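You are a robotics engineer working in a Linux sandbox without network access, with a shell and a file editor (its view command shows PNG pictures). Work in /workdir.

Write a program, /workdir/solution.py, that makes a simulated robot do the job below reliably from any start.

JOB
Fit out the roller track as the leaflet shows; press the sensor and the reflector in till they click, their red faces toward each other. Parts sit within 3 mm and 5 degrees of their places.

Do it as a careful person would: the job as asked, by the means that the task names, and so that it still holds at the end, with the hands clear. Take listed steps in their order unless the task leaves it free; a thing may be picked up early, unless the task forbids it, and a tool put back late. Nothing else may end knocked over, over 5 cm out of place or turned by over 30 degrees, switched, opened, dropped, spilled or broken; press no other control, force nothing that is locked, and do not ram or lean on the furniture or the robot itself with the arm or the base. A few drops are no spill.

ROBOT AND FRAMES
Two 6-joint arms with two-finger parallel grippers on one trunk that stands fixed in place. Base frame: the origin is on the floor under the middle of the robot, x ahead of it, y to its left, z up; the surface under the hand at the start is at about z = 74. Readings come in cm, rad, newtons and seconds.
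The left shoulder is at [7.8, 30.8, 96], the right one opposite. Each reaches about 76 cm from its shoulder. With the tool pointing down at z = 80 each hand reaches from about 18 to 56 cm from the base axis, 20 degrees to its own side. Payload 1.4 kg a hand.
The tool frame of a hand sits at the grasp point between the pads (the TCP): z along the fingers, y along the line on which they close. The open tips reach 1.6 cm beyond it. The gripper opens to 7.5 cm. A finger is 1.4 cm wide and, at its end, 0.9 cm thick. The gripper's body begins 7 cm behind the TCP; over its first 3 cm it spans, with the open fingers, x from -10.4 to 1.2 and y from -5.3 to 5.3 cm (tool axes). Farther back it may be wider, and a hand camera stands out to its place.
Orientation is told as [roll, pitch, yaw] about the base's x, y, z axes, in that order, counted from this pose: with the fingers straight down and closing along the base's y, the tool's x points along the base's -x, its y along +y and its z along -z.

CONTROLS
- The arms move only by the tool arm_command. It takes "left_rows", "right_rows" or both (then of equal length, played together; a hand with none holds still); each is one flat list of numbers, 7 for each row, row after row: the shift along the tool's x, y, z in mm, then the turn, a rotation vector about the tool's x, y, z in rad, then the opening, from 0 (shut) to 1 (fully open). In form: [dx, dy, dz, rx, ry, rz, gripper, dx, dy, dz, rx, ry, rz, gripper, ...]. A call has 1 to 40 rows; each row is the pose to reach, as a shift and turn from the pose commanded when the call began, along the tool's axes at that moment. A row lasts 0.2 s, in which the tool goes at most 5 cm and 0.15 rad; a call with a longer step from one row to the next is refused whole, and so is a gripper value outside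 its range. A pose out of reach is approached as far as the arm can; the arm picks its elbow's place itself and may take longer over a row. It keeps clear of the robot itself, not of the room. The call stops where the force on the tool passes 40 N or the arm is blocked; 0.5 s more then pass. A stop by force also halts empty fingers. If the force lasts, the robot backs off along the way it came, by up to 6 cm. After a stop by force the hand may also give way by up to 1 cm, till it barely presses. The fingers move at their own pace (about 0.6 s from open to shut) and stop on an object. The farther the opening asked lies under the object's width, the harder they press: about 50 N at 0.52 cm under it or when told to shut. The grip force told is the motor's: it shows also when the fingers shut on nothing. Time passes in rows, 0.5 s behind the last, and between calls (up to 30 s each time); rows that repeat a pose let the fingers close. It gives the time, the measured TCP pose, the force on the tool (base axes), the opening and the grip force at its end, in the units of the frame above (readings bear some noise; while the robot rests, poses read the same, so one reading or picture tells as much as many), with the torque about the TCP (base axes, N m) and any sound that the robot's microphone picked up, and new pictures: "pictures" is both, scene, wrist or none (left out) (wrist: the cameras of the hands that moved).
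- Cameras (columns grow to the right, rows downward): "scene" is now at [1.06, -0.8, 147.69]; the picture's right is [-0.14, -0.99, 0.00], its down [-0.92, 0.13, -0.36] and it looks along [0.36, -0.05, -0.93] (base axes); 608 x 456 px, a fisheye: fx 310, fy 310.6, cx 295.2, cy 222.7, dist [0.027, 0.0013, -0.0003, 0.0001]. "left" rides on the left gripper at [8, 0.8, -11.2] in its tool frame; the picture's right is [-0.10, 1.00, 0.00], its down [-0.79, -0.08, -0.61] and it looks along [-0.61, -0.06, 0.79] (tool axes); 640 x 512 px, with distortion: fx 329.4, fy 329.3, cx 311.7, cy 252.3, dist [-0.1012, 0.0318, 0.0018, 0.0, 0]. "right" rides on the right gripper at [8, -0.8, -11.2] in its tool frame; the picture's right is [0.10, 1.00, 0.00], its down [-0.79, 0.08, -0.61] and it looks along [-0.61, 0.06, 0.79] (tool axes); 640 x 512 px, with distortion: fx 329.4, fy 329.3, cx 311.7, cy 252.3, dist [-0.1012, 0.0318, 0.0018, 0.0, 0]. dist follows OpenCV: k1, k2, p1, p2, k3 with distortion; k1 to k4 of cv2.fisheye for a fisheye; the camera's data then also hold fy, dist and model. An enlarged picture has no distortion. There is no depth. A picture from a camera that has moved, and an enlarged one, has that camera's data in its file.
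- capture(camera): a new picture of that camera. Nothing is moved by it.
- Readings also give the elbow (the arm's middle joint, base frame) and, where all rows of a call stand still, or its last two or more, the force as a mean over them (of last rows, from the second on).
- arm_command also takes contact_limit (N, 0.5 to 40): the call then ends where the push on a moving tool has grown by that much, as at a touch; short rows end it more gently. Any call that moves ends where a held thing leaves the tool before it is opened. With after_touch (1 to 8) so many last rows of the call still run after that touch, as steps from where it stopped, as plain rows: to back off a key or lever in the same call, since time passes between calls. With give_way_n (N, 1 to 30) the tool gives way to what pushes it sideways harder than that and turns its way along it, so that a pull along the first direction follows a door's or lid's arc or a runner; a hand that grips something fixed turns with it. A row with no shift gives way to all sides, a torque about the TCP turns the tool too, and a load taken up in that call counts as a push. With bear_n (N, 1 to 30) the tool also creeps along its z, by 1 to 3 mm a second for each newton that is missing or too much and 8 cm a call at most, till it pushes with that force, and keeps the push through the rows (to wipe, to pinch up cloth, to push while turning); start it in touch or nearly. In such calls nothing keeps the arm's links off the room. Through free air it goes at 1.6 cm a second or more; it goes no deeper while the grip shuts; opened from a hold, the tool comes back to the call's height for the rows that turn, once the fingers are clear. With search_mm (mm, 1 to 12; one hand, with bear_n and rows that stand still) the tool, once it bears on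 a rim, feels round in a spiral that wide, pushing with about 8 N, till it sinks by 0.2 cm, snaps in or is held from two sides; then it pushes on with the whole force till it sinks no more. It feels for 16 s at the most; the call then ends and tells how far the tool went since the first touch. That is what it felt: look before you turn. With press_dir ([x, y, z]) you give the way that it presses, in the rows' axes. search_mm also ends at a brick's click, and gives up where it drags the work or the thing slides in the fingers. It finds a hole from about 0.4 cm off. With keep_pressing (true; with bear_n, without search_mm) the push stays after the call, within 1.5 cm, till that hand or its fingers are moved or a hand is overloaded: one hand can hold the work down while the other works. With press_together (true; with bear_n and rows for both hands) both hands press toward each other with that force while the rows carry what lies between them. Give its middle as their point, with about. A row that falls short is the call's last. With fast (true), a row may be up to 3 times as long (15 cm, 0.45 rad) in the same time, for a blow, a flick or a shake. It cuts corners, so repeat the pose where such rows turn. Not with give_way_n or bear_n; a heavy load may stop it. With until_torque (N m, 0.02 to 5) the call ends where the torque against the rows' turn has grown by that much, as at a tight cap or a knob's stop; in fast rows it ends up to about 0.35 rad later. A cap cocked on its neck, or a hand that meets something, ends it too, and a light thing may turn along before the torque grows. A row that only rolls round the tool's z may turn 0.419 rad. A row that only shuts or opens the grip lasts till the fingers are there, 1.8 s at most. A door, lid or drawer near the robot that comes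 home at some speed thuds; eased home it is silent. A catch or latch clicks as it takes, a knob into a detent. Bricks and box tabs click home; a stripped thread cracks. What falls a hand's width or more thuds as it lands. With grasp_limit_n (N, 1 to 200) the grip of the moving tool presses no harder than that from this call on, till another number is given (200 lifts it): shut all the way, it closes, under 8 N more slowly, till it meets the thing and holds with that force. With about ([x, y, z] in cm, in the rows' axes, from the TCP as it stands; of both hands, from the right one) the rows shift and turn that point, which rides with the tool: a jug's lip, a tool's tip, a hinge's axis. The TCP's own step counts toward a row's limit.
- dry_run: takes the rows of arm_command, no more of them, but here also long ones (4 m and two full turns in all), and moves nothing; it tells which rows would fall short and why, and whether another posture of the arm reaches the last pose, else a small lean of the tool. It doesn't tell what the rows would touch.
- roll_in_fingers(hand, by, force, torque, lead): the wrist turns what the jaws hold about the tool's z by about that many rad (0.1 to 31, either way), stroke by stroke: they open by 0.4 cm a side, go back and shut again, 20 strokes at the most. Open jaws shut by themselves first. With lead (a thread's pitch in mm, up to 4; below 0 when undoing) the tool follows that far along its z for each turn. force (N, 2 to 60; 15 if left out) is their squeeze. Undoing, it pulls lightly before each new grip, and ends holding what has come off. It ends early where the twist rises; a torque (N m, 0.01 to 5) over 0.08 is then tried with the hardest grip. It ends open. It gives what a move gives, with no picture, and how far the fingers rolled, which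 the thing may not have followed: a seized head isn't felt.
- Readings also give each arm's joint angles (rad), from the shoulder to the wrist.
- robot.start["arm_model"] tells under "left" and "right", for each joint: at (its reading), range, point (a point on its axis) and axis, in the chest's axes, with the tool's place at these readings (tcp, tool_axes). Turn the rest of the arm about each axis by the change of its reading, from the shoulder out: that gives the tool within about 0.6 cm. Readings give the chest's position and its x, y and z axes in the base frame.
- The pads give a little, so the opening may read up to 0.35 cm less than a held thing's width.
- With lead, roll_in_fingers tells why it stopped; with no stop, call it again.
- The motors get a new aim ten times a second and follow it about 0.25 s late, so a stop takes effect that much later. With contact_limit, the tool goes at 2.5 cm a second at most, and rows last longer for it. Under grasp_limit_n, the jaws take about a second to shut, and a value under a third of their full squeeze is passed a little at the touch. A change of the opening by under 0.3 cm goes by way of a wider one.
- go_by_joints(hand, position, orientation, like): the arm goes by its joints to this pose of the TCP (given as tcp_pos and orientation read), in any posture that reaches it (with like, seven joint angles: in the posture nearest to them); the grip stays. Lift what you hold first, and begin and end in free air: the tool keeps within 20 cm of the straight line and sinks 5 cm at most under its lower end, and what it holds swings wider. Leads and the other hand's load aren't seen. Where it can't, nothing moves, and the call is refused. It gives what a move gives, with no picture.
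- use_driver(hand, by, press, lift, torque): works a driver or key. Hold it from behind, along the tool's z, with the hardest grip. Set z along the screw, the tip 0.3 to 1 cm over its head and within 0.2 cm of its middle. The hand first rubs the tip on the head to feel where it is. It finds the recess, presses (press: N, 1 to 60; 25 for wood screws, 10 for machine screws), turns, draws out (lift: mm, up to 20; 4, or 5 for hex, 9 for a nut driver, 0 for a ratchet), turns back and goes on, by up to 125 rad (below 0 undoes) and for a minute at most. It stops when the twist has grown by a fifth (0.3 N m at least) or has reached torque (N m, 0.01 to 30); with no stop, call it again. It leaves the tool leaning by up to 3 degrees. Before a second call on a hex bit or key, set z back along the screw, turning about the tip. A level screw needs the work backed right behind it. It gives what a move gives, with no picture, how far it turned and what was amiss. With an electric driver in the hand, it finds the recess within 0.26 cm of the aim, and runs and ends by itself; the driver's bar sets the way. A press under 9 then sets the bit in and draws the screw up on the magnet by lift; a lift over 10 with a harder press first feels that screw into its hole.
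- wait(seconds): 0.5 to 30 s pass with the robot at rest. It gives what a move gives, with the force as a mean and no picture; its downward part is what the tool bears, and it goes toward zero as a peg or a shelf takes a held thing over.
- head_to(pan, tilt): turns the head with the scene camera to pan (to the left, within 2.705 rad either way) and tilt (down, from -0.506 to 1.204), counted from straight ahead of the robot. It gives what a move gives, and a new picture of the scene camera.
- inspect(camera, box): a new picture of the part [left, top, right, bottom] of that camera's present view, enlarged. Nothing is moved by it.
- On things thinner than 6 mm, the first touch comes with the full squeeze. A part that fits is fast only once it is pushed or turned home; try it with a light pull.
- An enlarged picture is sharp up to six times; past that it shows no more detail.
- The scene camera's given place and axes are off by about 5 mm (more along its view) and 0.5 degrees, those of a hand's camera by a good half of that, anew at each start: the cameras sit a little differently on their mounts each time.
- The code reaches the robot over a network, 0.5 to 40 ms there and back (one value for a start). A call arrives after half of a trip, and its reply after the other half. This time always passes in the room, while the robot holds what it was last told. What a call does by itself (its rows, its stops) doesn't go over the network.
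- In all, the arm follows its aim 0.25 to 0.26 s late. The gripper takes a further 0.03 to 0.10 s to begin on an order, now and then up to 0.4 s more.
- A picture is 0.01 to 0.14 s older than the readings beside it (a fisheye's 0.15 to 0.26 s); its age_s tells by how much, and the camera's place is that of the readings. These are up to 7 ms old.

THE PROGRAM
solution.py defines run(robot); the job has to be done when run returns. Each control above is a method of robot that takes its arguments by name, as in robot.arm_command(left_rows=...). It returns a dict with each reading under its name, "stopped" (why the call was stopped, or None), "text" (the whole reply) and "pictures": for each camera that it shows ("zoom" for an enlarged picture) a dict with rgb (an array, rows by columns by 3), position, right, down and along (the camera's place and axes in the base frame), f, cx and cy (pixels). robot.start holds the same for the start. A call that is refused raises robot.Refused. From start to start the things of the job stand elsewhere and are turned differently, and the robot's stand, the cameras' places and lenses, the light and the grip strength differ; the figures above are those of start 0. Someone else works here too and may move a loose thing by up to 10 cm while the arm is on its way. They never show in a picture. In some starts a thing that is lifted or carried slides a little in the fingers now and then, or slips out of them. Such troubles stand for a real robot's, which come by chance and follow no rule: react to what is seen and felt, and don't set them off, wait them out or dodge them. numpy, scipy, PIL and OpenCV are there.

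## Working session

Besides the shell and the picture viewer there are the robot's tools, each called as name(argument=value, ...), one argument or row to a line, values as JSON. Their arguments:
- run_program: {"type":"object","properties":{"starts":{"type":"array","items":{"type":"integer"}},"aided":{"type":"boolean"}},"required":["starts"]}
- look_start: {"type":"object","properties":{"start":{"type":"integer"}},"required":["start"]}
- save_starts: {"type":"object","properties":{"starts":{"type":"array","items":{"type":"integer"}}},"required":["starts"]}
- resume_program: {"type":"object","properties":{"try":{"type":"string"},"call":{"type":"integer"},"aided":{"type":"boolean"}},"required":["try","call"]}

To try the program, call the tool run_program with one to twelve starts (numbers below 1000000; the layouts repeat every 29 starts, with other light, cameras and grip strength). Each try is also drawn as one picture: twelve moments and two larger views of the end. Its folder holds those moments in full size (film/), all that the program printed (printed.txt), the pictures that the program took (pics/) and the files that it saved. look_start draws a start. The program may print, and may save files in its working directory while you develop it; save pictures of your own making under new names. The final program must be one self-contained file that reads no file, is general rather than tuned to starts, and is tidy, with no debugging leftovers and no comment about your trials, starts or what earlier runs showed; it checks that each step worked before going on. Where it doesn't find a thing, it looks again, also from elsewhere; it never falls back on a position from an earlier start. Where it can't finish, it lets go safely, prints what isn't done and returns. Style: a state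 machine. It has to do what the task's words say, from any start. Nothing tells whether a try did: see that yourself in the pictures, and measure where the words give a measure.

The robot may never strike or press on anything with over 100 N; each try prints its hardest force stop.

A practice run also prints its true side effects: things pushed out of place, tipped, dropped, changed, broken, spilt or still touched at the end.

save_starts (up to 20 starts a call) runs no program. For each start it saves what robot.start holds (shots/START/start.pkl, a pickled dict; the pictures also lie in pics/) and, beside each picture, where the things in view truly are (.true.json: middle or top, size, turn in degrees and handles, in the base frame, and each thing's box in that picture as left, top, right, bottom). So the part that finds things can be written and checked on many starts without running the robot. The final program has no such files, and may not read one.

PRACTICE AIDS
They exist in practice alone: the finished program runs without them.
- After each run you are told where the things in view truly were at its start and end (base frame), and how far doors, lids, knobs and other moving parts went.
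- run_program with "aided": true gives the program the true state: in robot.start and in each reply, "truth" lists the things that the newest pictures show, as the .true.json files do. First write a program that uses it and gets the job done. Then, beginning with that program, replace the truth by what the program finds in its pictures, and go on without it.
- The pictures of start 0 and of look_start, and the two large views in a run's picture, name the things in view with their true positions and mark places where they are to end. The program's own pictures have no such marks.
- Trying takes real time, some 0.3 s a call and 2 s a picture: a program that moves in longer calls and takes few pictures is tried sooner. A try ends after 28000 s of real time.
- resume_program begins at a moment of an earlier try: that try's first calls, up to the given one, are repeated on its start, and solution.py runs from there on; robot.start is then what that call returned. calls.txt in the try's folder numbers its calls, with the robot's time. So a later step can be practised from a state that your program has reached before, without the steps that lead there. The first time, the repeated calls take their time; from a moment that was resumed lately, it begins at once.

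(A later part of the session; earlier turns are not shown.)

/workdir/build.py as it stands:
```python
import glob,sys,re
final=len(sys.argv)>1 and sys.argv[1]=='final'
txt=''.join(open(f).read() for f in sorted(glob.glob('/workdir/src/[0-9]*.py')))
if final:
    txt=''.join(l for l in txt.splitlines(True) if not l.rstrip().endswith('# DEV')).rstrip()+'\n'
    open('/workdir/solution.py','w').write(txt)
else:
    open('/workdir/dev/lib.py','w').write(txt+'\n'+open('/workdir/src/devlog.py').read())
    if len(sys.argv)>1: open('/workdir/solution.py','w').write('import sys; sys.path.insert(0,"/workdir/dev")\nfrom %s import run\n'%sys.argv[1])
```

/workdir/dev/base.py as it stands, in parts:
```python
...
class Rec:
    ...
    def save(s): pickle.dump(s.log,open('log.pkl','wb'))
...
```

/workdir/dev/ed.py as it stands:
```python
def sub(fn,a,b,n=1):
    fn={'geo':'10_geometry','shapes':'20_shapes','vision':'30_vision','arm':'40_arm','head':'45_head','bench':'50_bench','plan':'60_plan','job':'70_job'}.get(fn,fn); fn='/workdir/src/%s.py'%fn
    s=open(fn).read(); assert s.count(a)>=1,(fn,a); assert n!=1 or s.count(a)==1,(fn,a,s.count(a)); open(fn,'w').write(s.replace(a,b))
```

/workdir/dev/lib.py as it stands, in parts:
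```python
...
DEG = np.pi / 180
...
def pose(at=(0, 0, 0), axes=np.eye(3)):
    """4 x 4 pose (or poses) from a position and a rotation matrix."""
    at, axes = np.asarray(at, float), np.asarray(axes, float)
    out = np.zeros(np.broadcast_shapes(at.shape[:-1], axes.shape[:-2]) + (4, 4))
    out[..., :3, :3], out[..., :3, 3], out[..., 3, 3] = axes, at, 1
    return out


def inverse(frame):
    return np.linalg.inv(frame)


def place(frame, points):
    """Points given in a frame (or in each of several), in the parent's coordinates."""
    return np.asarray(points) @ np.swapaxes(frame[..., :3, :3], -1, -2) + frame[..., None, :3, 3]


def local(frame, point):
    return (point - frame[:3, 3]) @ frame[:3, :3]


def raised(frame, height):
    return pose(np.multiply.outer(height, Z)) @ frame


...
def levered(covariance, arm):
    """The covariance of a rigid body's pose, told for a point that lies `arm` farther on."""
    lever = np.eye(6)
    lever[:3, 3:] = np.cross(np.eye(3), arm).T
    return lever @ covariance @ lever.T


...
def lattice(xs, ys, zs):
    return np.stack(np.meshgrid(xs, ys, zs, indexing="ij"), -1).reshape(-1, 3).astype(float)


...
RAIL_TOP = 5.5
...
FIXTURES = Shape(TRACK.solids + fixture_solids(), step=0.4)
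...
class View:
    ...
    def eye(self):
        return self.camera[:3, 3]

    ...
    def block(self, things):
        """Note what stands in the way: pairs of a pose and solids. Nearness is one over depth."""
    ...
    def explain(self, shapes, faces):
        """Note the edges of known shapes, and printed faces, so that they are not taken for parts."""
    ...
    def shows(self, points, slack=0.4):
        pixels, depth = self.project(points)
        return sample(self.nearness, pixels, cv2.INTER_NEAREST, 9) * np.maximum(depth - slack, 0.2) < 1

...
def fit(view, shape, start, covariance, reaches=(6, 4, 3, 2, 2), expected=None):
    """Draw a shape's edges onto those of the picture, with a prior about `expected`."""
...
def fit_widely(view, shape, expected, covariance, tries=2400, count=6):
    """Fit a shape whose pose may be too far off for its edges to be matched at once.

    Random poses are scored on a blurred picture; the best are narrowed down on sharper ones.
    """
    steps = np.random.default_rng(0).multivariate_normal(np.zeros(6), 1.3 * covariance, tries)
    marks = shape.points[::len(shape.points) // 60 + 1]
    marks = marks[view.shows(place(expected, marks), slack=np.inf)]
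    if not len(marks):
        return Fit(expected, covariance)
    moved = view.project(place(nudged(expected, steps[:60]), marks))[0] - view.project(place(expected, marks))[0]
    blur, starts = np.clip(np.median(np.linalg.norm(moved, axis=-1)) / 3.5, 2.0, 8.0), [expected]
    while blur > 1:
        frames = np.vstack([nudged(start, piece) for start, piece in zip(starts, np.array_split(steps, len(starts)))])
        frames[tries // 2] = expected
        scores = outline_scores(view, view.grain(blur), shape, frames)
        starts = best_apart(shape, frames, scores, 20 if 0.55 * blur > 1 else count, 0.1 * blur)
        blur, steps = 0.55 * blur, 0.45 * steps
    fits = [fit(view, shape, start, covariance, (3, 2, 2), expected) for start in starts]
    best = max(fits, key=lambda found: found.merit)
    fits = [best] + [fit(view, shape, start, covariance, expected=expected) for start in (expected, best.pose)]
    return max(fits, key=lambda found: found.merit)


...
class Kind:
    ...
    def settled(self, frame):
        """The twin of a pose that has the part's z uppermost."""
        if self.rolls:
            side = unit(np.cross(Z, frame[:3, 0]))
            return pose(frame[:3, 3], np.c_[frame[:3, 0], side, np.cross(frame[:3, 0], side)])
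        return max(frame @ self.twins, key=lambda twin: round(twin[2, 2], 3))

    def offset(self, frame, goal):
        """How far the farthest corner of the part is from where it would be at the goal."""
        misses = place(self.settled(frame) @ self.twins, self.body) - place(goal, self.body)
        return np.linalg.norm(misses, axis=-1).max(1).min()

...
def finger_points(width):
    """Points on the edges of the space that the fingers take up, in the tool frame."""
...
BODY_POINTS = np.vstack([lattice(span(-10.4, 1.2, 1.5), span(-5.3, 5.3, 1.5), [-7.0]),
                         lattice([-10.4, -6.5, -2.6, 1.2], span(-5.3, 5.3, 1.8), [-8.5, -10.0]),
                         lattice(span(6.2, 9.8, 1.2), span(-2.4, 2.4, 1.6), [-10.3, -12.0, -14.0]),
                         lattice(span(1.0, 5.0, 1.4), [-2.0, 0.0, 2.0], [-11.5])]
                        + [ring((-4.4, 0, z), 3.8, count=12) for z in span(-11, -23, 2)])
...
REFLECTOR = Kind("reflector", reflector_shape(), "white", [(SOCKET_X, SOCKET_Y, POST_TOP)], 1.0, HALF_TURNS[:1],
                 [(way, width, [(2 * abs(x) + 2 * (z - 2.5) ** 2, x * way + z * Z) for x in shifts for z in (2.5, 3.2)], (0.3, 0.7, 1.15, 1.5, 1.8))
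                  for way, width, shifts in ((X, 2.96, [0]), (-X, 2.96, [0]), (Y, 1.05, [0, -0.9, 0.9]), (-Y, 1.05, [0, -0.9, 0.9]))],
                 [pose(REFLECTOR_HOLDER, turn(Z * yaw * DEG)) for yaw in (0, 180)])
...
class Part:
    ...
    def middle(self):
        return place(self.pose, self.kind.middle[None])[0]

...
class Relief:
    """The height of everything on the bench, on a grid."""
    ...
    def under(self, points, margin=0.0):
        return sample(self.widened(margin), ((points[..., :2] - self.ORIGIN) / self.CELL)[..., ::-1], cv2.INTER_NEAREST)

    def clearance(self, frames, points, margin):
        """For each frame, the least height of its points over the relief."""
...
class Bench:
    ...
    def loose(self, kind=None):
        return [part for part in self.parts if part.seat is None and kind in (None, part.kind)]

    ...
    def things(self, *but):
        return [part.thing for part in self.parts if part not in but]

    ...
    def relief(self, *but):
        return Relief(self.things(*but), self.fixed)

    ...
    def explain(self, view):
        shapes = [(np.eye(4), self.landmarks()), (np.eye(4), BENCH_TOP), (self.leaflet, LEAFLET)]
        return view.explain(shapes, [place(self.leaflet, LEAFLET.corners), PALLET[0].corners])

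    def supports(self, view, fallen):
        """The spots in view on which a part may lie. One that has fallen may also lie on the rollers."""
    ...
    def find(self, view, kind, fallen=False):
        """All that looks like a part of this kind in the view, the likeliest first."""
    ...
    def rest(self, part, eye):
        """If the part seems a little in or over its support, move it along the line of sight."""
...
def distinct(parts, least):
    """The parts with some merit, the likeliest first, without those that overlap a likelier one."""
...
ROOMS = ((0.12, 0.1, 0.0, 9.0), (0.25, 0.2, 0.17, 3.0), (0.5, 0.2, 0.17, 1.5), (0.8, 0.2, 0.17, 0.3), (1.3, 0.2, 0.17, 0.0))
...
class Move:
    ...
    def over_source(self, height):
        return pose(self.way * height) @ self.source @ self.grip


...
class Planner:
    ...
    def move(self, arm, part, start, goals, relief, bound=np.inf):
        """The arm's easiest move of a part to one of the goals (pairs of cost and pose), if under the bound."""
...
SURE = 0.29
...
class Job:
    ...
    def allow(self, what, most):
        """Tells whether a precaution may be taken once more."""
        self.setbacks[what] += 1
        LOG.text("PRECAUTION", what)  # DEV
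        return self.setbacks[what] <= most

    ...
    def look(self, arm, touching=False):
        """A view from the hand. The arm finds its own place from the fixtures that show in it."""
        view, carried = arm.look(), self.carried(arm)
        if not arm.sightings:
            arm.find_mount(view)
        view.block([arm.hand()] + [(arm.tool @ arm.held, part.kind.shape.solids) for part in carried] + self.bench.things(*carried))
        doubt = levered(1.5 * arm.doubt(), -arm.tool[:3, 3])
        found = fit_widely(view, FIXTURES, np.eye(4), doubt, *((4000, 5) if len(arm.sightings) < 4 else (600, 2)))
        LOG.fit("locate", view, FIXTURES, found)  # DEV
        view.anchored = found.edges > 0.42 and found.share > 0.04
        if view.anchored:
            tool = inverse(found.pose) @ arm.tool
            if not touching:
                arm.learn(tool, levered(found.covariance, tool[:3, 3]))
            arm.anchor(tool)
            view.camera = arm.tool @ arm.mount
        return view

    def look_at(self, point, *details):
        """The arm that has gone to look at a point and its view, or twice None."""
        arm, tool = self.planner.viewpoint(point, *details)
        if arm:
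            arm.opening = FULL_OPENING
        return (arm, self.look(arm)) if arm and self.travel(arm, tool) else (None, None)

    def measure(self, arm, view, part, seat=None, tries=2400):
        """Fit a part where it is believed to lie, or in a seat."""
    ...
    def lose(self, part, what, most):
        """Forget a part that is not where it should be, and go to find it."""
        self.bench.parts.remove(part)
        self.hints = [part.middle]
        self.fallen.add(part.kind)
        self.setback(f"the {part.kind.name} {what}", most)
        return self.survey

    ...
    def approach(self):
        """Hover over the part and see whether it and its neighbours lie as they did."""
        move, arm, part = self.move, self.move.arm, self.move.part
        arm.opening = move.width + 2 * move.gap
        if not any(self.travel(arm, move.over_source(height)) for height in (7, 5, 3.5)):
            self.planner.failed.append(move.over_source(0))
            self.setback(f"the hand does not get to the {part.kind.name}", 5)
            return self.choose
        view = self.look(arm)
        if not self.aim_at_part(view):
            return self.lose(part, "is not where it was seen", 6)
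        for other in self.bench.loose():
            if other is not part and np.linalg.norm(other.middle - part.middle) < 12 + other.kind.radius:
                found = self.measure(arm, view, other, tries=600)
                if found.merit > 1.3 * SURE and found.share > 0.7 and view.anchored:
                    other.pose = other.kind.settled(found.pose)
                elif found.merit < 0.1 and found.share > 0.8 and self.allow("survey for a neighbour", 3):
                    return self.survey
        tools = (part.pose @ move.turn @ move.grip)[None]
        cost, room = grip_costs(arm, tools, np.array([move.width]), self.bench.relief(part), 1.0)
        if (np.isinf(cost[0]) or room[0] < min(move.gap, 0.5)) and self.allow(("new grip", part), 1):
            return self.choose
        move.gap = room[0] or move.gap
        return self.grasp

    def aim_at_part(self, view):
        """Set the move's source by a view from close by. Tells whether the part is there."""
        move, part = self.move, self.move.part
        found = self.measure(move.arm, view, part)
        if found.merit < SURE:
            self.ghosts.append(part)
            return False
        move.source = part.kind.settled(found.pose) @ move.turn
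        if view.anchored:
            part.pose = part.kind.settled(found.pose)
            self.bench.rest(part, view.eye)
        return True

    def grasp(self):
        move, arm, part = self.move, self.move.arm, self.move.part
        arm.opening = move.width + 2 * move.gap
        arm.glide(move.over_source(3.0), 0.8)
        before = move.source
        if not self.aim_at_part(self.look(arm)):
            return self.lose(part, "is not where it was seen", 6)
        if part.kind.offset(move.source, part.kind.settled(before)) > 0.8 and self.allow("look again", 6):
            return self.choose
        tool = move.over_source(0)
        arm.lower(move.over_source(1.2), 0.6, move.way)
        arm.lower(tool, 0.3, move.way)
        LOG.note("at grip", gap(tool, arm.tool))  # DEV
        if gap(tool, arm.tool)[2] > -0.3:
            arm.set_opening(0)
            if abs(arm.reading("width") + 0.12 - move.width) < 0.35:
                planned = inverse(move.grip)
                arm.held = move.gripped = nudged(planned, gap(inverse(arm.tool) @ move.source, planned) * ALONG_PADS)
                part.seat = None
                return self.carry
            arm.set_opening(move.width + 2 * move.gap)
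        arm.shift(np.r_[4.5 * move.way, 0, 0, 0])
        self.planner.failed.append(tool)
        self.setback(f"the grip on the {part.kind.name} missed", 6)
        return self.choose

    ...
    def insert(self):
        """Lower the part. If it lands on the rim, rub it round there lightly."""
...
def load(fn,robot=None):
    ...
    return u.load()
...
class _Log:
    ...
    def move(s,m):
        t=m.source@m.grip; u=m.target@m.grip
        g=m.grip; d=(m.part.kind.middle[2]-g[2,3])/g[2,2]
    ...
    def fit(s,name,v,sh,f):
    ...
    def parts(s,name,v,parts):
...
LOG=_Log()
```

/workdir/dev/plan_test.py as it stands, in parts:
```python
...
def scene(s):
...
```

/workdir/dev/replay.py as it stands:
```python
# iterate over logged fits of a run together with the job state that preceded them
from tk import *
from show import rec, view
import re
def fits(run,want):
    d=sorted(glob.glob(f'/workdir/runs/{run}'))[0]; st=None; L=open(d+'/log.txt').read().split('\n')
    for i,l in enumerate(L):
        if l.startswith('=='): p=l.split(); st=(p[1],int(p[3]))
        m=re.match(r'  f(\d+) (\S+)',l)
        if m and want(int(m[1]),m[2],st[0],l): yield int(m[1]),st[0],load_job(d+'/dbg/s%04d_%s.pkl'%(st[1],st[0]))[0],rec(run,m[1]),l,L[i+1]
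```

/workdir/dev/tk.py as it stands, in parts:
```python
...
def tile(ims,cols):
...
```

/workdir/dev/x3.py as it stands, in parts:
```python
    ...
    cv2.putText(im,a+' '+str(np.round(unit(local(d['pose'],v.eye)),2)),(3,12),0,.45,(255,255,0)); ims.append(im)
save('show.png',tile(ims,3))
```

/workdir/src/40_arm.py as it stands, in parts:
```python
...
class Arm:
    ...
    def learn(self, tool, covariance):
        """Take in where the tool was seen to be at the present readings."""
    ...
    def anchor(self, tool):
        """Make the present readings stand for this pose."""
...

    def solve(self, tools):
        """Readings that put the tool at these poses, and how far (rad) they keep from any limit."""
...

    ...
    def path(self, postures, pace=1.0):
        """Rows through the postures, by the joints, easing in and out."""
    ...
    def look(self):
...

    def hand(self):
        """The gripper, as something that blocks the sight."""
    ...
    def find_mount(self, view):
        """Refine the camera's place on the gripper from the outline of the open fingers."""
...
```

```bash
cd /workdir/dev; cat > /tmp/e1.py <<'E'
import sys; sys.path.insert(0,'/workdir/dev')
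from ed import sub
sub('vision','''    marks = shape.points[::len(shape.points) // 60 + 1]
    marks = marks[view.shows(place(expected, marks), slack=np.inf)]
    if not len(marks):
''','''    marks = shape.points[view.shows(place(expected, shape.points), slack=np.inf)]
    marks = marks[::len(marks) // 60 + 1]
    if not len(marks):
''')
sub('job','''        """A view from the hand. The arm finds its own place from the fixtures that show in it."""
        view, carried = arm.look(), self.carried(arm)
        if not arm.sightings:
            arm.find_mount(view)
        view.block([arm.hand()] + [(arm.tool @ arm.held, part.kind.shape.solids) for part in carried] + self.bench.things(*carried))
        doubt = levered(1.5 * arm.doubt(), -arm.tool[:3, 3])
        found = fit_widely(view, FIXTURES, np.eye(4), doubt, *((4000, 5) if len(arm.sightings) < 4 else (600, 2)))
        LOG.fit("locate", view, FIXTURES, found)  # DEV
        view.anchored = found.edges > 0.42 and found.share > 0.04
        if view.anchored:
            tool = inverse(found.pose) @ arm.tool
            if not touching:
                arm.learn(tool, levered(found.covariance, tool[:3, 3]))
            arm.anchor(tool)
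            view.camera = arm.tool @ arm.mount
        return view
''','''        """A view from the hand. The arm finds its own place from the fixtures in it, or else from the seated parts."""
        carried, doubt = self.carried(arm), levered(1.5 * arm.doubt(), -arm.tool[:3, 3])
        for landmarks in (FIXTURES, self.bench.landmarks()):
            view = arm.look()
            if not arm.sightings:
                arm.find_mount(view)
            view.block([arm.hand()] + [(arm.tool @ arm.held, part.kind.shape.solids) for part in carried] + self.bench.things(*carried))
            found = fit_widely(view, landmarks, np.eye(4), doubt, *((4000, 5) if len(arm.sightings) < 4 else (600, 2)))
            LOG.fit("locate", view, landmarks, found)  # DEV
            view.anchored = found.edges > 0.42 and found.share > 0.04
            if view.anchored or found.share < 0.01:
                break
        if view.anchored:
            tool = inverse(found.pose) @ arm.tool
            if not touching:
                arm.learn(tool, levered(found.covariance, tool[:3, 3]))
            arm.anchor(tool)
            view.camera = arm.tool @ arm.mount
        return view
''')
sub('job','''        if not self.aim_at_part(view):
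            return self.lose(part, "is not where it was seen", 6)
''','''        if not self.aim_at_part(view):
            return self.seek
''')
sub('job','''        if not self.aim_at_part(self.look(arm)):
            return self.lose(part, "is not where it was seen", 6)
''','''        if not self.aim_at_part(self.look(arm)):
            return self.seek
''')
sub('job','''        if found.merit < SURE:
            self.ghosts.append(part)
            return False
        move.source = part.kind.settled(found.pose) @ move.turn
        if view.anchored:
            part.pose = part.kind.settled(found.pose)
            self.bench.rest(part, view.eye)
        return True
''','''        if found.merit < SURE * 0.7 ** self.setbacks["seek", part]:
            return False
        move.source = part.kind.settled(found.pose) @ move.turn
        if view.anchored or part.kind.offset(found.pose, part.pose) > 1:
            part.pose = part.kind.settled(found.pose)
            self.bench.rest(part, view.eye)
        return True

    def seek(self):
        """The part does not show from over it. See from another side whether it is there."""
        part = self.move.part
        arm, view = self.look_at(part.middle, part) if self.allow(("seek", part), 2) else (None, None)
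        if arm and (found := self.measure(arm, view, part)).merit > 1.3 * SURE:
            part.pose = part.kind.settled(found.pose)
            self.planner.failed.append(self.move.over_source(0))
            return self.choose
        self.ghosts.append(part)
        return self.lose(part, "is not where it was seen", 6)
''')
E
python /tmp/e1.py; cd ..; python build.py; cd dev; cat > /tmp/q.py <<'E'
import sys; sys.path.insert(0,'/workdir/dev')
from replay import *
ims=[]
for n,st,job,d,l,nx in fits('024_start8',lambda n,k,s,l:k=='survey' and n>=184):
    v=view(d); job.bench.parts[:]=[p for p in job.bench.parts if p.seat is not None]; job.hints=[]; job.ghosts=[]; t=time.time()
    job.bench.explain(v)
    for th in (False,True):
        F=job.bench.find(v,REFLECTOR,th); print(n,st,th,[(p.middle.round(1).tolist(),round(p.merit,2)) for p in F],'%.1f'%(time.time()-t))
E
python /tmp/q.py
```

```text
184 survey False [([2.4, 9.1, 3.7], np.float64(0.21)), ([-1.4, -10.5, 3.7], np.float64(0.2)), ([1.4, -10.6, 3.7], np.float64(0.16)), ([-0.1, 9.0, 3.7], np.float64(0.15))] 3.1
184 survey True [([1.7, -11.0, 2.3], np.float64(0.23)), ([0.4, -9.9, 6.8], np.float64(0.22)), ([1.5, 8.9, 2.3], np.float64(0.18)), ([-2.3, 8.8, 8.0], np.float64(0.16))] 10.9
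186 look_around False [([11.0, -9.8, 2.9], np.float64(0.39)), ([2.6, 12.3, 3.7], np.float64(0.26)), ([-2.6, 8.4, 3.7], np.float64(0.22)), ([-2.7, 12.3, 3.7], np.float64(0.21))] 1.6
186 look_around True [([11.0, -9.8, 2.9], np.float64(0.44)), ([1.8, 8.2, 6.5], np.float64(0.26)), ([-2.6, 8.4, 3.7], np.float64(0.22)), ([-2.5, 12.3, 3.7], np.float64(0.21))] 9.2
188 look_around False [([-0.8, 9.5, 3.8], np.float64(0.23)), ([1.9, 1.5, 3.7], np.float64(0.22)), ([-2.4, 1.3, 3.7], np.float64(0.18)), ([2.6, -10.3, 3.7], np.float64(0.15))] 1.2
188 look_around True [([-0.2, 12.6, 6.5], np.float64(0.28)), ([1.4, 9.4, 3.7], np.float64(0.26)), ([-1.4, 9.6, 8.3], np.float64(0.22)), ([3.4, 8.4, 7.1], np.float64(0.21))] 7.3
197 survey False [([2.4, 9.1, 3.7], np.float64(0.2)), ([2.4, 13.2, 3.7], np.float64(0.19)), ([0.1, -10.5, 3.7], np.float64(0.15)), ([-0.1, 9.0, 3.7], np.float64(0.14))] 2.2
197 survey True [([0.4, -9.9, 6.8], np.float64(0.23)), ([-1.7, 8.9, 7.4], np.float64(0.23)), ([1.5, -11.0, 2.3], np.float64(0.2)), ([-0.7, -2.3, 6.5], np.float64(0.16))] 10.5
200 survey False [([2.4, 9.2, 3.7], np.float64(0.21)), ([-1.4, -10.5, 3.7], np.float64(0.19)), ([2.4, 13.2, 3.7], np.float64(0.16)), ([0.1, 9.0, 3.7], np.float64(0.16))] 2.5
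200 survey True [([0.4, -9.9, 6.8], np.float64(0.23)), ([1.7, -11.0, 2.3], np.float64(0.21)), ([1.7, -3.2, 2.3], np.float64(0.19)), ([1.4, 8.9, 2.3], np.float64(0.18))] 18.2
202 look_around False [([14.6, -5.6, 3.8], np.float64(0.26)), ([2.5, 13.5, 3.7], np.float64(0.26)), ([2.4, 9.5, 3.7], np.float64(0.26)), ([-2.5, 9.2, 3.7], np.float64(0.23))] 2.6
202 look_around True [([-2.4, 10.2, 7.8], np.float64(0.29)), ([14.5, -5.4, 3.8], np.float64(0.26)), ([-0.1, -2.8, 6.8], np.float64(0.22)), ([-2.7, 14.3, 8.5], np.float64(0.21))] 16.8
203 survey False [([2.4, 9.2, 3.7], np.float64(0.21)), ([2.6, -10.6, 3.7], np.float64(0.2)), ([2.4, 13.2, 3.7], np.float64(0.17)), ([-0.0, 9.0, 3.7], np.float64(0.15))] 3.7
203 survey True [([-1.5, 8.9, 7.4], np.float64(0.21)), ([1.6, -11.0, 2.3], np.float64(0.21)), ([1.5, 8.9, 2.3], np.float64(0.2)), ([0.4, -9.9, 6.8], np.float64(0.2))] 13.7
205 look_around False [([11.0, -9.9, 2.9], np.float64(0.42)), ([14.4, -5.3, 3.8], np.float64(0.29)), ([1.1, 9.4, 3.8], np.float64(0.27)), ([-2.9, 9.4, 4.0], np.float64(0.22))] 1.3
205 look_around True [([11.1, -9.9, 2.9], np.float64(0.44)), ([14.9, -6.3, 4.4], np.float64(0.28)), ([2.2, -3.9, 5.7], np.float64(0.27)), ([-1.1, -2.5, 6.8], np.float64(0.24))] 11.6
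```

```bash
cd /workdir/dev; cat > /tmp/e1.py <<'E'
import sys; sys.path.insert(0,'/workdir/dev')
from ed import sub
sub('bench','''        """The spots in view on which a part may lie. One that has fallen may also lie on the rollers."""
''','''        """Sets of spots in view on which a part may lie. One that has fallen may also lie on the rollers."""
''')
sub('bench','''        heights = self.fixed.under(spots, 0.4)
        spots[:, 2] = np.where((heights > 0.9) & (np.abs(spots[:, 1]) > 20) & (spots[:, 1] < 50), 0.6, heights)
        if not fallen:
            return spots[heights < 1.9]
        on_top = spots[(np.abs(spots[:, 0]) < 6) & (np.abs(spots[:, 1]) < 16)] * (1, 1, 0) + Z * (RAIL_TOP - 0.3)
        return np.vstack([spots[heights < 1.9], on_top])
''','''        heights = self.relief(*self.loose()).under(spots, 0.4)
        spots[:, 2] = np.where((heights > 0.9) & (np.abs(spots[:, 1]) > 20) & (spots[:, 1] < 50), 0.6, heights)
        on_top = spots[(np.abs(spots[:, 0]) < 6) & (np.abs(spots[:, 1]) < 16)] * (1, 1, 0) + Z * (RAIL_TOP - 0.3)
        return [spots[heights < 1.9]] + [on_top] * fallen
''')
sub('bench','''        spots, found = self.supports(view, fallen), []
        for rest in kind.rests if fallen else kind.rests[:1]:
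''','''        found = []
        for spots, rest in itertools.product(self.supports(view, fallen), kind.rests if fallen else kind.rests[:1]):
''')
sub('job','''                    if part.merit > SURE * (1.25 if thorough else 1):''','''                    if part.merit > SURE * (1.25 if thorough or part.kind in self.fallen else 1):''')
E
python /tmp/e1.py; cd ..; python build.py; cd dev; sed -i 's/round(p.merit,2)/round(float(p.merit),2)/' /tmp/q.py;  python /tmp/q.py
```

```text
184 survey False [([14.1, 18.4, 3.4], 0.26), ([10.0, -9.7, 2.9], 0.21)] 3.5
184 survey True [([14.8, 19.1, 3.4], 0.24), ([0.4, -9.9, 6.8], 0.22), ([0.2, 9.0, 6.8], 0.21), ([10.1, -10.0, 2.9], 0.2)] 14.2
186 look_around False [([11.0, -9.8, 2.9], 0.39), ([-2.6, 7.9, 3.7], 0.14), ([-2.4, 11.8, 3.7], 0.13), ([2.4, 11.8, 3.7], 0.13)] 1.9
186 look_around True [([11.0, -9.8, 2.9], 0.39), ([13.7, -8.3, 1.8], 0.26), ([1.8, 8.2, 6.5], 0.26), ([-2.1, 7.7, 6.8], 0.25)] 12.4
188 look_around False [([11.0, -9.8, 2.9], 0.44), ([15.4, -18.5, 5.9], 0.27), ([13.1, -13.0, 2.5], 0.23), ([17.7, -22.5, 3.1], 0.2)] 1.4
188 look_around True [([11.0, -9.8, 2.9], 0.44), ([2.6, 8.9, 7.0], 0.23), ([15.7, -18.7, 4.2], 0.23), ([0.2, 2.5, 7.2], 0.2)] 8.9
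197 survey False [([11.0, -9.8, 2.9], 0.32), ([14.2, 18.3, 3.4], 0.23)] 2.2
197 survey True [([11.0, -9.8, 2.9], 0.32), ([14.8, 19.1, 3.4], 0.27), ([0.4, -9.9, 6.8], 0.23), ([0.2, -2.2, 7.0], 0.22)] 12.9
200 survey False [([11.0, -9.8, 2.9], 0.32), ([14.1, 18.4, 3.4], 0.23)] 1.9
200 survey True [([11.0, -9.8, 2.9], 0.32), ([14.8, 19.1, 3.4], 0.28), ([0.4, -9.9, 6.8], 0.23), ([0.2, 9.0, 6.8], 0.2)] 12.6
202 look_around False [([11.1, -9.9, 2.9], 0.46), ([14.6, -5.6, 3.8], 0.26), ([14.9, -8.2, 4.5], 0.26), ([-14.2, -13.8, 2.9], 0.14)] 1.5
202 look_around True [([11.1, -9.9, 2.9], 0.46), ([14.6, -19.4, 4.0], 0.32), ([14.5, -5.4, 3.8], 0.26), ([15.0, -15.9, 3.4], 0.25)] 10.8
203 survey False [([11.0, -9.8, 2.9], 0.32), ([14.0, 18.4, 3.4], 0.22)] 3.3
203 survey True [([11.0, -9.8, 2.9], 0.33), ([14.8, 19.1, 3.4], 0.28), ([0.2, 9.0, 6.8], 0.21), ([0.4, -9.9, 6.8], 0.2)] 13.5
205 look_around False [([11.0, -9.9, 2.9], 0.42), ([14.4, -5.3, 3.8], 0.29), ([15.2, -4.3, 5.2], 0.19)] 1.4
205 look_around True [([11.1, -9.9, 2.9], 0.44), ([14.7, -5.6, 3.7], 0.31), ([2.2, -2.4, 6.1], 0.27), ([-1.1, -2.5, 6.8], 0.24)] 9.1
```

```bash
cd /workdir/dev; cat > /tmp/e1.py <<'E'
import sys; sys.path.insert(0,'/workdir/dev')
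from ed import sub
sub('bench','''        found = distinct(found, 0.07)[:3 + len(kind.places)]
''','''        found = distinct([part for part in found if not self.printed(part)], 0.07)[:3 + len(kind.places)]
''')
sub('bench','''    def beliefs(self, part, eye):''','''    def printed(self, part):
        """Whether the part would lie within the leaflet, and so is only one of its pictures."""
        depth, side, _ = local(self.leaflet, part.middle)
        return depth > -0.3 and abs(side) < 21

    def beliefs(self, part, eye):''')
E
python /tmp/e1.py; cd ..; python build.py; cd dev; cat plan_test.py; ls bench*.pkl; cat > /tmp/q.py <<'E'
import sys; sys.path.insert(0,'/workdir/dev')
from tk import *
import json
for s in range(15):
    T=json.load(open(sorted(glob.glob(f'/workdir/shots/{s}/pics/*scene*.true.json'))[0]))
    print(s,type(T)) if s==0 else 0
    if s==0: print(str(T)[:600])
E
python /tmp/q.py
```

```text
from tk import *
import lib
class R: pass
def scene(s):
    leaf,parts,c=load(f'/workdir/dev/bench{s}.pkl'); r=R(); r.start=data(s)['start']; arms=[Arm(r,h) for h in('left','right')]
    for a in arms: a.base=pose(-np.r_[c[:2],74])
    B=Bench(leaf); B.parts=[Part(p.kind,p.pose,p.merit) for p in parts if p.merit>.29]
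    for p in B.parts: B.rest(p,np.r_[1-c[0],-c[1],73])
    return B,arms
def go(B,arm,tool,part,L,what):
    j,room=arm.solve(tool)
    if room<=0: return False
    load_=place(arm.held,part.kind.cloud[::3]) if part else np.zeros((0,3))
    legs=plan_route(arm,j,B.relief(*[part]*(part is not None)),load_)
    if legs is not None: arm.aim=arm.joints=j
    return legs is not None
def routes(B,arms,m,L):
    arm=m.arm
    for o in arms:
        if o is not arm and abs(o.aim-o.PARKED).max()>.2:
            if plan_route(o,o.PARKED,B.relief(),np.zeros((0,3))) is None: L.append('  NO PARK')
            o.aim=o.joints=o.PARKED
    arm.held=None; arm.opening=m.width+2*m.gap; arm.reply=dict(arm.reply); arm.reply[arm.side+'_width']=arm.opening
    if not any(go(B,arm,m.over_source(h),None,L,'a') for h in (7,5,3.5)): L.append('  NO APPROACH'); LOG.move(m)
    arm.held=inverse(m.grip); arm.opening=0; arm.reply[arm.side+'_width']=m.width; arm.aim=arm.joints=arm.solve(raised(m.over_source(0),2.0))[0]
    e=m.part.kind.entry if m.seat is not None else .5
    if not any(go(B,arm,raised(m.target@m.grip,e+h),m.part,L,'c') for h in (2,1.2,.5)): L.append('  NO CARRY'); LOG.move(m)
    arm.held=None; arm.opening=m.width+2*m.release_gap; arm.aim=arm.joints=arm.solve(raised(m.target@m.grip,5.))[0]
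if __name__=='__main__':
  for s in map(int,sys.argv[1:]):
    B,arms=scene(s); P=Planner(B,arms); t0=time.time(); [setattr(a,'aim',a.PARKED) for a in arms]; L=[]; LOG.w=L.append
    for k in KINDS:
        for tries in range(12):
            if not B.open_places(k) or not B.loose(k): break
            m=P.next_move(k)
            if m is None: L.append('  FAIL %s %s'%(k.name,B.loose(k)[0].middle)); B.parts.remove(B.loose(k)[0]); continue
            if m.cost>6.5 or m.seat is None or m.part.seat is not None: LOG.move(m)
            routes(B,arms,m,L)
            m.part.pose=m.part.kind.settled(m.target); m.part.seat=m.seat
    print(s,'%.0fs'%(time.time()-t0)); print('\n'.join(L).replace('  MOVE',''),flush=True)
bench0.pkl
bench1.pkl
bench10.pkl
bench11.pkl
bench12.pkl
bench13.pkl
bench14.pkl
bench2.pkl
bench3.pkl
bench4.pkl
bench5.pkl
bench6.pkl
bench7.pkl
bench8.pkl
bench9.pkl
0 <class 'dict'>
{'time_s': 0.0, 'things': [{'name': 'steel roller', 'centre': [35.5, 14.8, 75.7], 'size': [2.2, 10.2, 2.2], 'yaw': -90.0, 'tilt': 0, 'foot_top_z': [74.6, 76.8], 'box': [214, 190, 225, 227]}, {'name': 'steel roller', 'centre': [35.5, 35.0, 75.1], 'size': [2.2, 10.2, 2.2], 'yaw': -111.0, 'tilt': 0, 'foot_top_z': [74.0, 76.2], 'box': [141, 202, 158, 237]}, {'name': 'brake roller', 'centre': [47.5, 32.6, 75.6], 'size': [2.2, 10.2, 2.2], 'yaw': 32.0, 'tilt': 9, 'foot_top_z': [73.8, 77.4], 'box': [145, 167, 173, 191]}, {'name': 'steel roller', 'centre': [41.7, -4.2, 75.9], 'size': [2.2, 10.2, 2.2], 
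```

```bash
cd /workdir/dev; cat > top.py <<'E'
from plan_test import *
def topview(B,x0=-17,x1=30,y0=-50,y1=55,k=5):
    R=B.relief(); P=lattice(np.arange(x1,x0,-1/k),np.arange(y1,y0,-1/k),[0]).reshape(len(np.arange(x1,x0,-1/k)),-1,3)
    h=R.under(P); im=np.dstack([np.clip(90+h*20,0,255)]*3).astype(np.uint8)
    col={'red':(230,40,40),'steel':(90,200,255),'yellow':(240,220,0),'orange':(255,130,0),'blue':(0,0,255),'white':(255,0,255)}
    for p in B.parts:
        m=Relief([p.thing]).under(P)>0; im[m]=col[p.kind.paint]
    return im
if __name__=='__main__':
    ims=[]
    for s in range(15):
        B,arms=scene(s); im=topview(B,k=4.7); cv2.putText(im,'%d x%.0f y%.0f'%(s,-arms[0].base[0,3],-arms[0].base[1,3]),(3,14),0,.5,(0,255,0)); ims.append(im)
    save('show.png',tile(ims,3))
E
python top.py
```

```text
(no output)
```

View /workdir/pics/show.png

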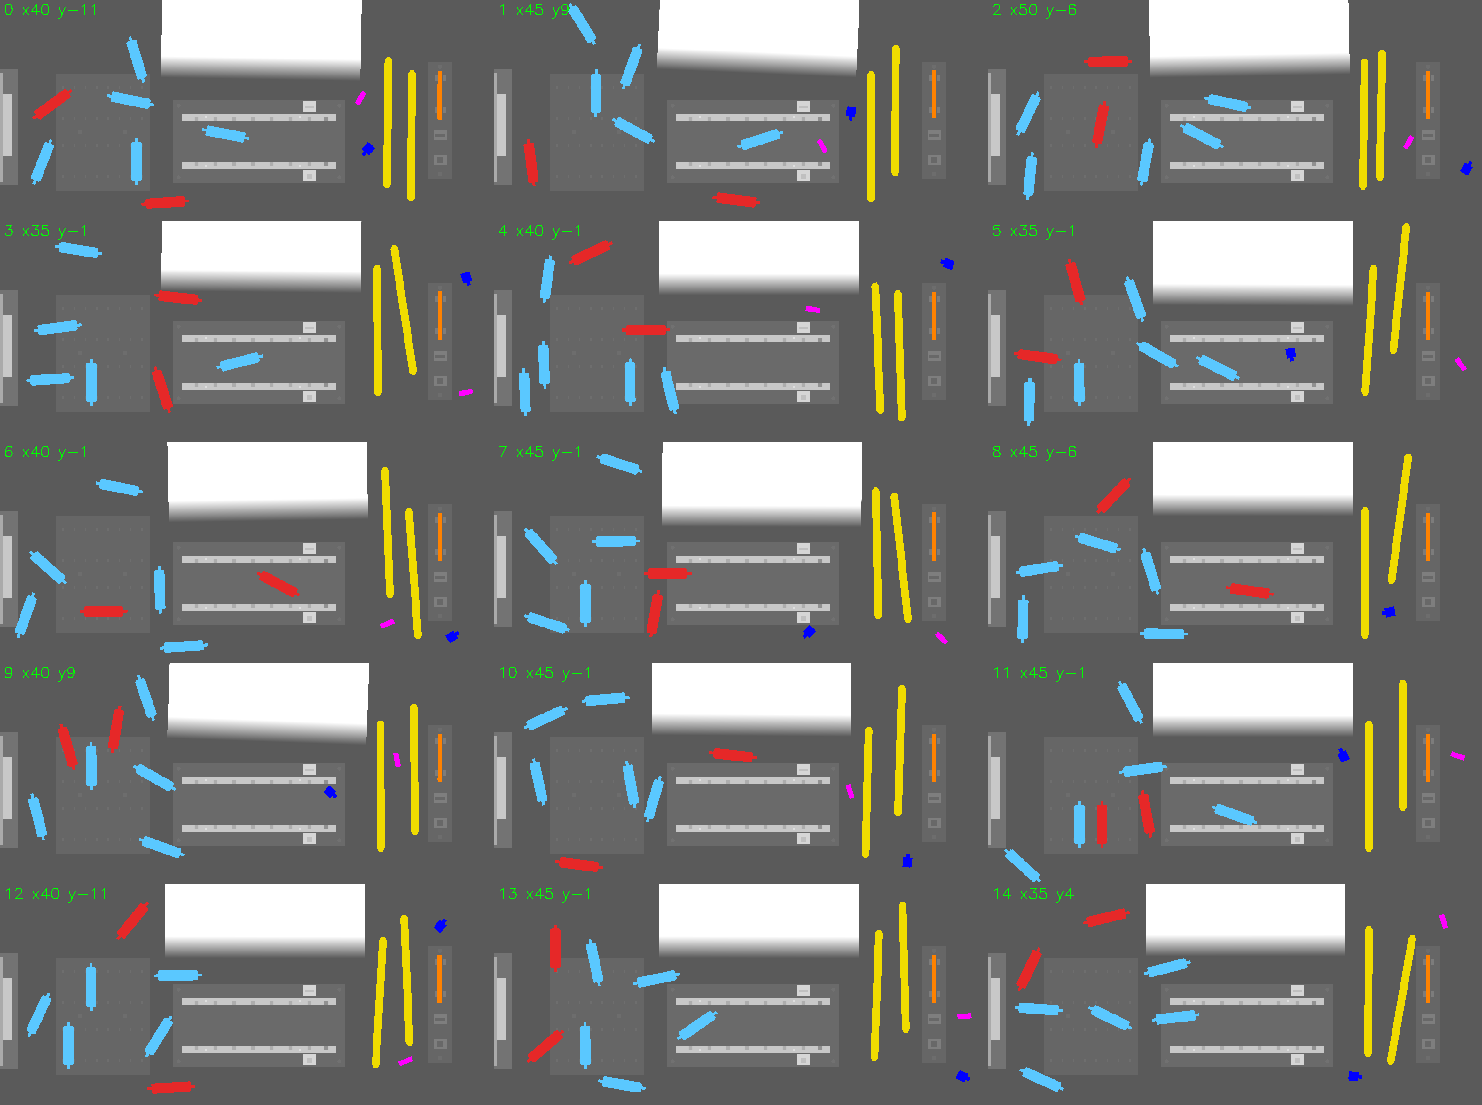

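```bash
cd /workdir/dev; cat > /tmp/q.py <<'E'
import sys; sys.path.insert(0,'/workdir/dev')
from plan_test import *
B,arms=scene(2); part=[p for p in B.parts if abs(p.middle[0]-8.2)<.5 and abs(p.middle[1]-4)<1][0]; k=part.kind
print(part.pose,B.leaflet[:3,3]); R=B.relief(*B.parts)
t,g=k.picks.T; tools=part.pose@k.turns[t]@k.grips[g]
body=R.clearance(tools,BODY_POINTS,.5); body2=R.clearance(tools,BODY_POINTS,.1)
fin=[R.clearance(tools,finger_points(2.2+2*r),b) for r,b,u,c in ROOMS[:2]]
for a in arms:
    j,room=a.solve(tools); room3=a.solve(raised(tools,3.))[1]; rm=np.minimum(room,room3)
    print(a.side,'fin ok',(fin[0]>0).sum(),'fin&body',((fin[0]>0)&(body>.3)).sum(),'fin&reach',((fin[0]>0)&(rm>.02)).sum(),'all(body2)',((fin[0]>0)&(rm>.02)&(body2>0)).sum(),'reach&body',((body>.3)&(rm>.02)).sum())
    for name,m,key in (('best room',(fin[0]>0)&(body>.3),rm),('best body',(fin[0]>0)&(rm>.02),body),('best fin',(body>.3)&(rm>.02),fin[0])):
        for i in np.nonzero(m)[0][np.argsort(-key[m])][:3]:
            print('  ',name,'z',tools[i,:3,2],'x',tools[i,:3,0],'at',tools[i,:3,3],'room %.2f %.2f body %.2f fin %.2f cost %.1f'%(room[i],room3[i],body[i],fin[0][i],k.pick_costs[t[i],g[i]]),(j[i]/DEG).round(0))
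E
python /tmp/q.py
```

```text
[[ 0.21 -0.98 -0.    8.18]
 [ 0.98  0.21 -0.    4.08]
 [ 0.    0.    1.    1.93]
 [ 0.    0.    0.    1.  ]] [14.06 -0.67  0.04]
left fin ok 1676 fin&body 332 fin&reach 0 all(body2) 0 reach&body 1770
   best room z [-0.15 -0.1  -0.98] x [-0.2  -0.97  0.13] at [9.02 7.4  2.88] room -1.00 -1.00 body 0.38 fin 0.51 cost 3.6 [ 22.  86.  14.  86.  82. 100.]
   best room z [-0.15 -0.1  -0.98] x [-0.2  -0.97  0.13] at [9.05 7.41 3.03] room -1.00 -1.00 body 0.34 fin 0.66 cost 4.0 [ 22.  86.  14.  86.  82. 100.]
   best room z [-0.21 -0.46 -0.86] x [ 0.13  0.86 -0.49] at [8.97 7.08 3.02] room -1.00 -1.00 body 3.13 fin 0.10 cost 4.3 [ 25.  85.  14.  81.  60. -76.]
   best fin z [ 0.21 -0.17 -0.96] x [-0.24 -0.96  0.12] at [8.57 7.58 3.43] room 0.16 0.11 body 2.63 fin -1.95 cost 9.5 [ 23.  75.  36.  55.  86. 101.]
   best fin z [ 0.17 -0.3  -0.94] x [-0.27 -0.93  0.25] at [8.58 7.83 3.58] room 0.21 0.17 body 2.19 fin -1.97 cost 11.0 [21. 74. 40. 51. 77. 98.]
   best fin z [ 0.21 -0.17 -0.96] x [-0.24 -0.96  0.12] at [8.6  7.55 3.29] room 0.16 0.10 body 2.49 fin -2.01 cost 8.1 [ 23.  75.  35.  55.  86. 101.]
right fin ok 1676 fin&body 332 fin&reach 0 all(body2) 0 reach&body 1039
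   best room z [-0.15 -0.1  -0.98] x [-0.2  -0.97  0.13] at [9.02 7.4  2.88] room -1.00 -1.00 body 0.38 fin 0.51 cost 3.6 [ 33.  87.  14.  90.  90. -45.]
   best room z [-0.15 -0.1  -0.98] x [-0.2  -0.97  0.13] at [9.05 7.41 3.03] room -1.00 -1.00 body 0.34 fin 0.66 cost 4.0 [ 33.  86.  14.  90.  90. -45.]
   best room z [-0.21 -0.46 -0.86] x [ 0.13  0.86 -0.49] at [8.97 7.08 3.02] room -1.00 -1.00 body 3.13 fin 0.10 cost 4.3 [ 32.  86.  14. 106. 106. 136.]
   best fin z [ 0.21  0.47 -0.86] x [-0.13 -0.86 -0.5 ] at [8.52 6.48 3.44] room 0.13 0.07 body 1.76 fin -1.83 cost 7.8 [ 28.  75.  34.  46.  72. -47.]
   best fin z [ 0.21  0.47 -0.86] x [-0.13 -0.86 -0.5 ] at [8.56 6.58 3.27] room 0.12 0.06 body 1.59 fin -2.00 cost 6.4 [ 28.  76.  33.  46.  72. -47.]
   best fin z [ 0.21  0.47 -0.86] x [-0.13 -0.86 -0.5 ] at [8.59 6.65 3.14] room 0.12 0.05 body 1.46 fin -2.13 cost 5.6 [ 28.  76.  32.  46.  72. -47.]
```

```bash
cd /workdir; python build.py go
```

```text
(no output)
```

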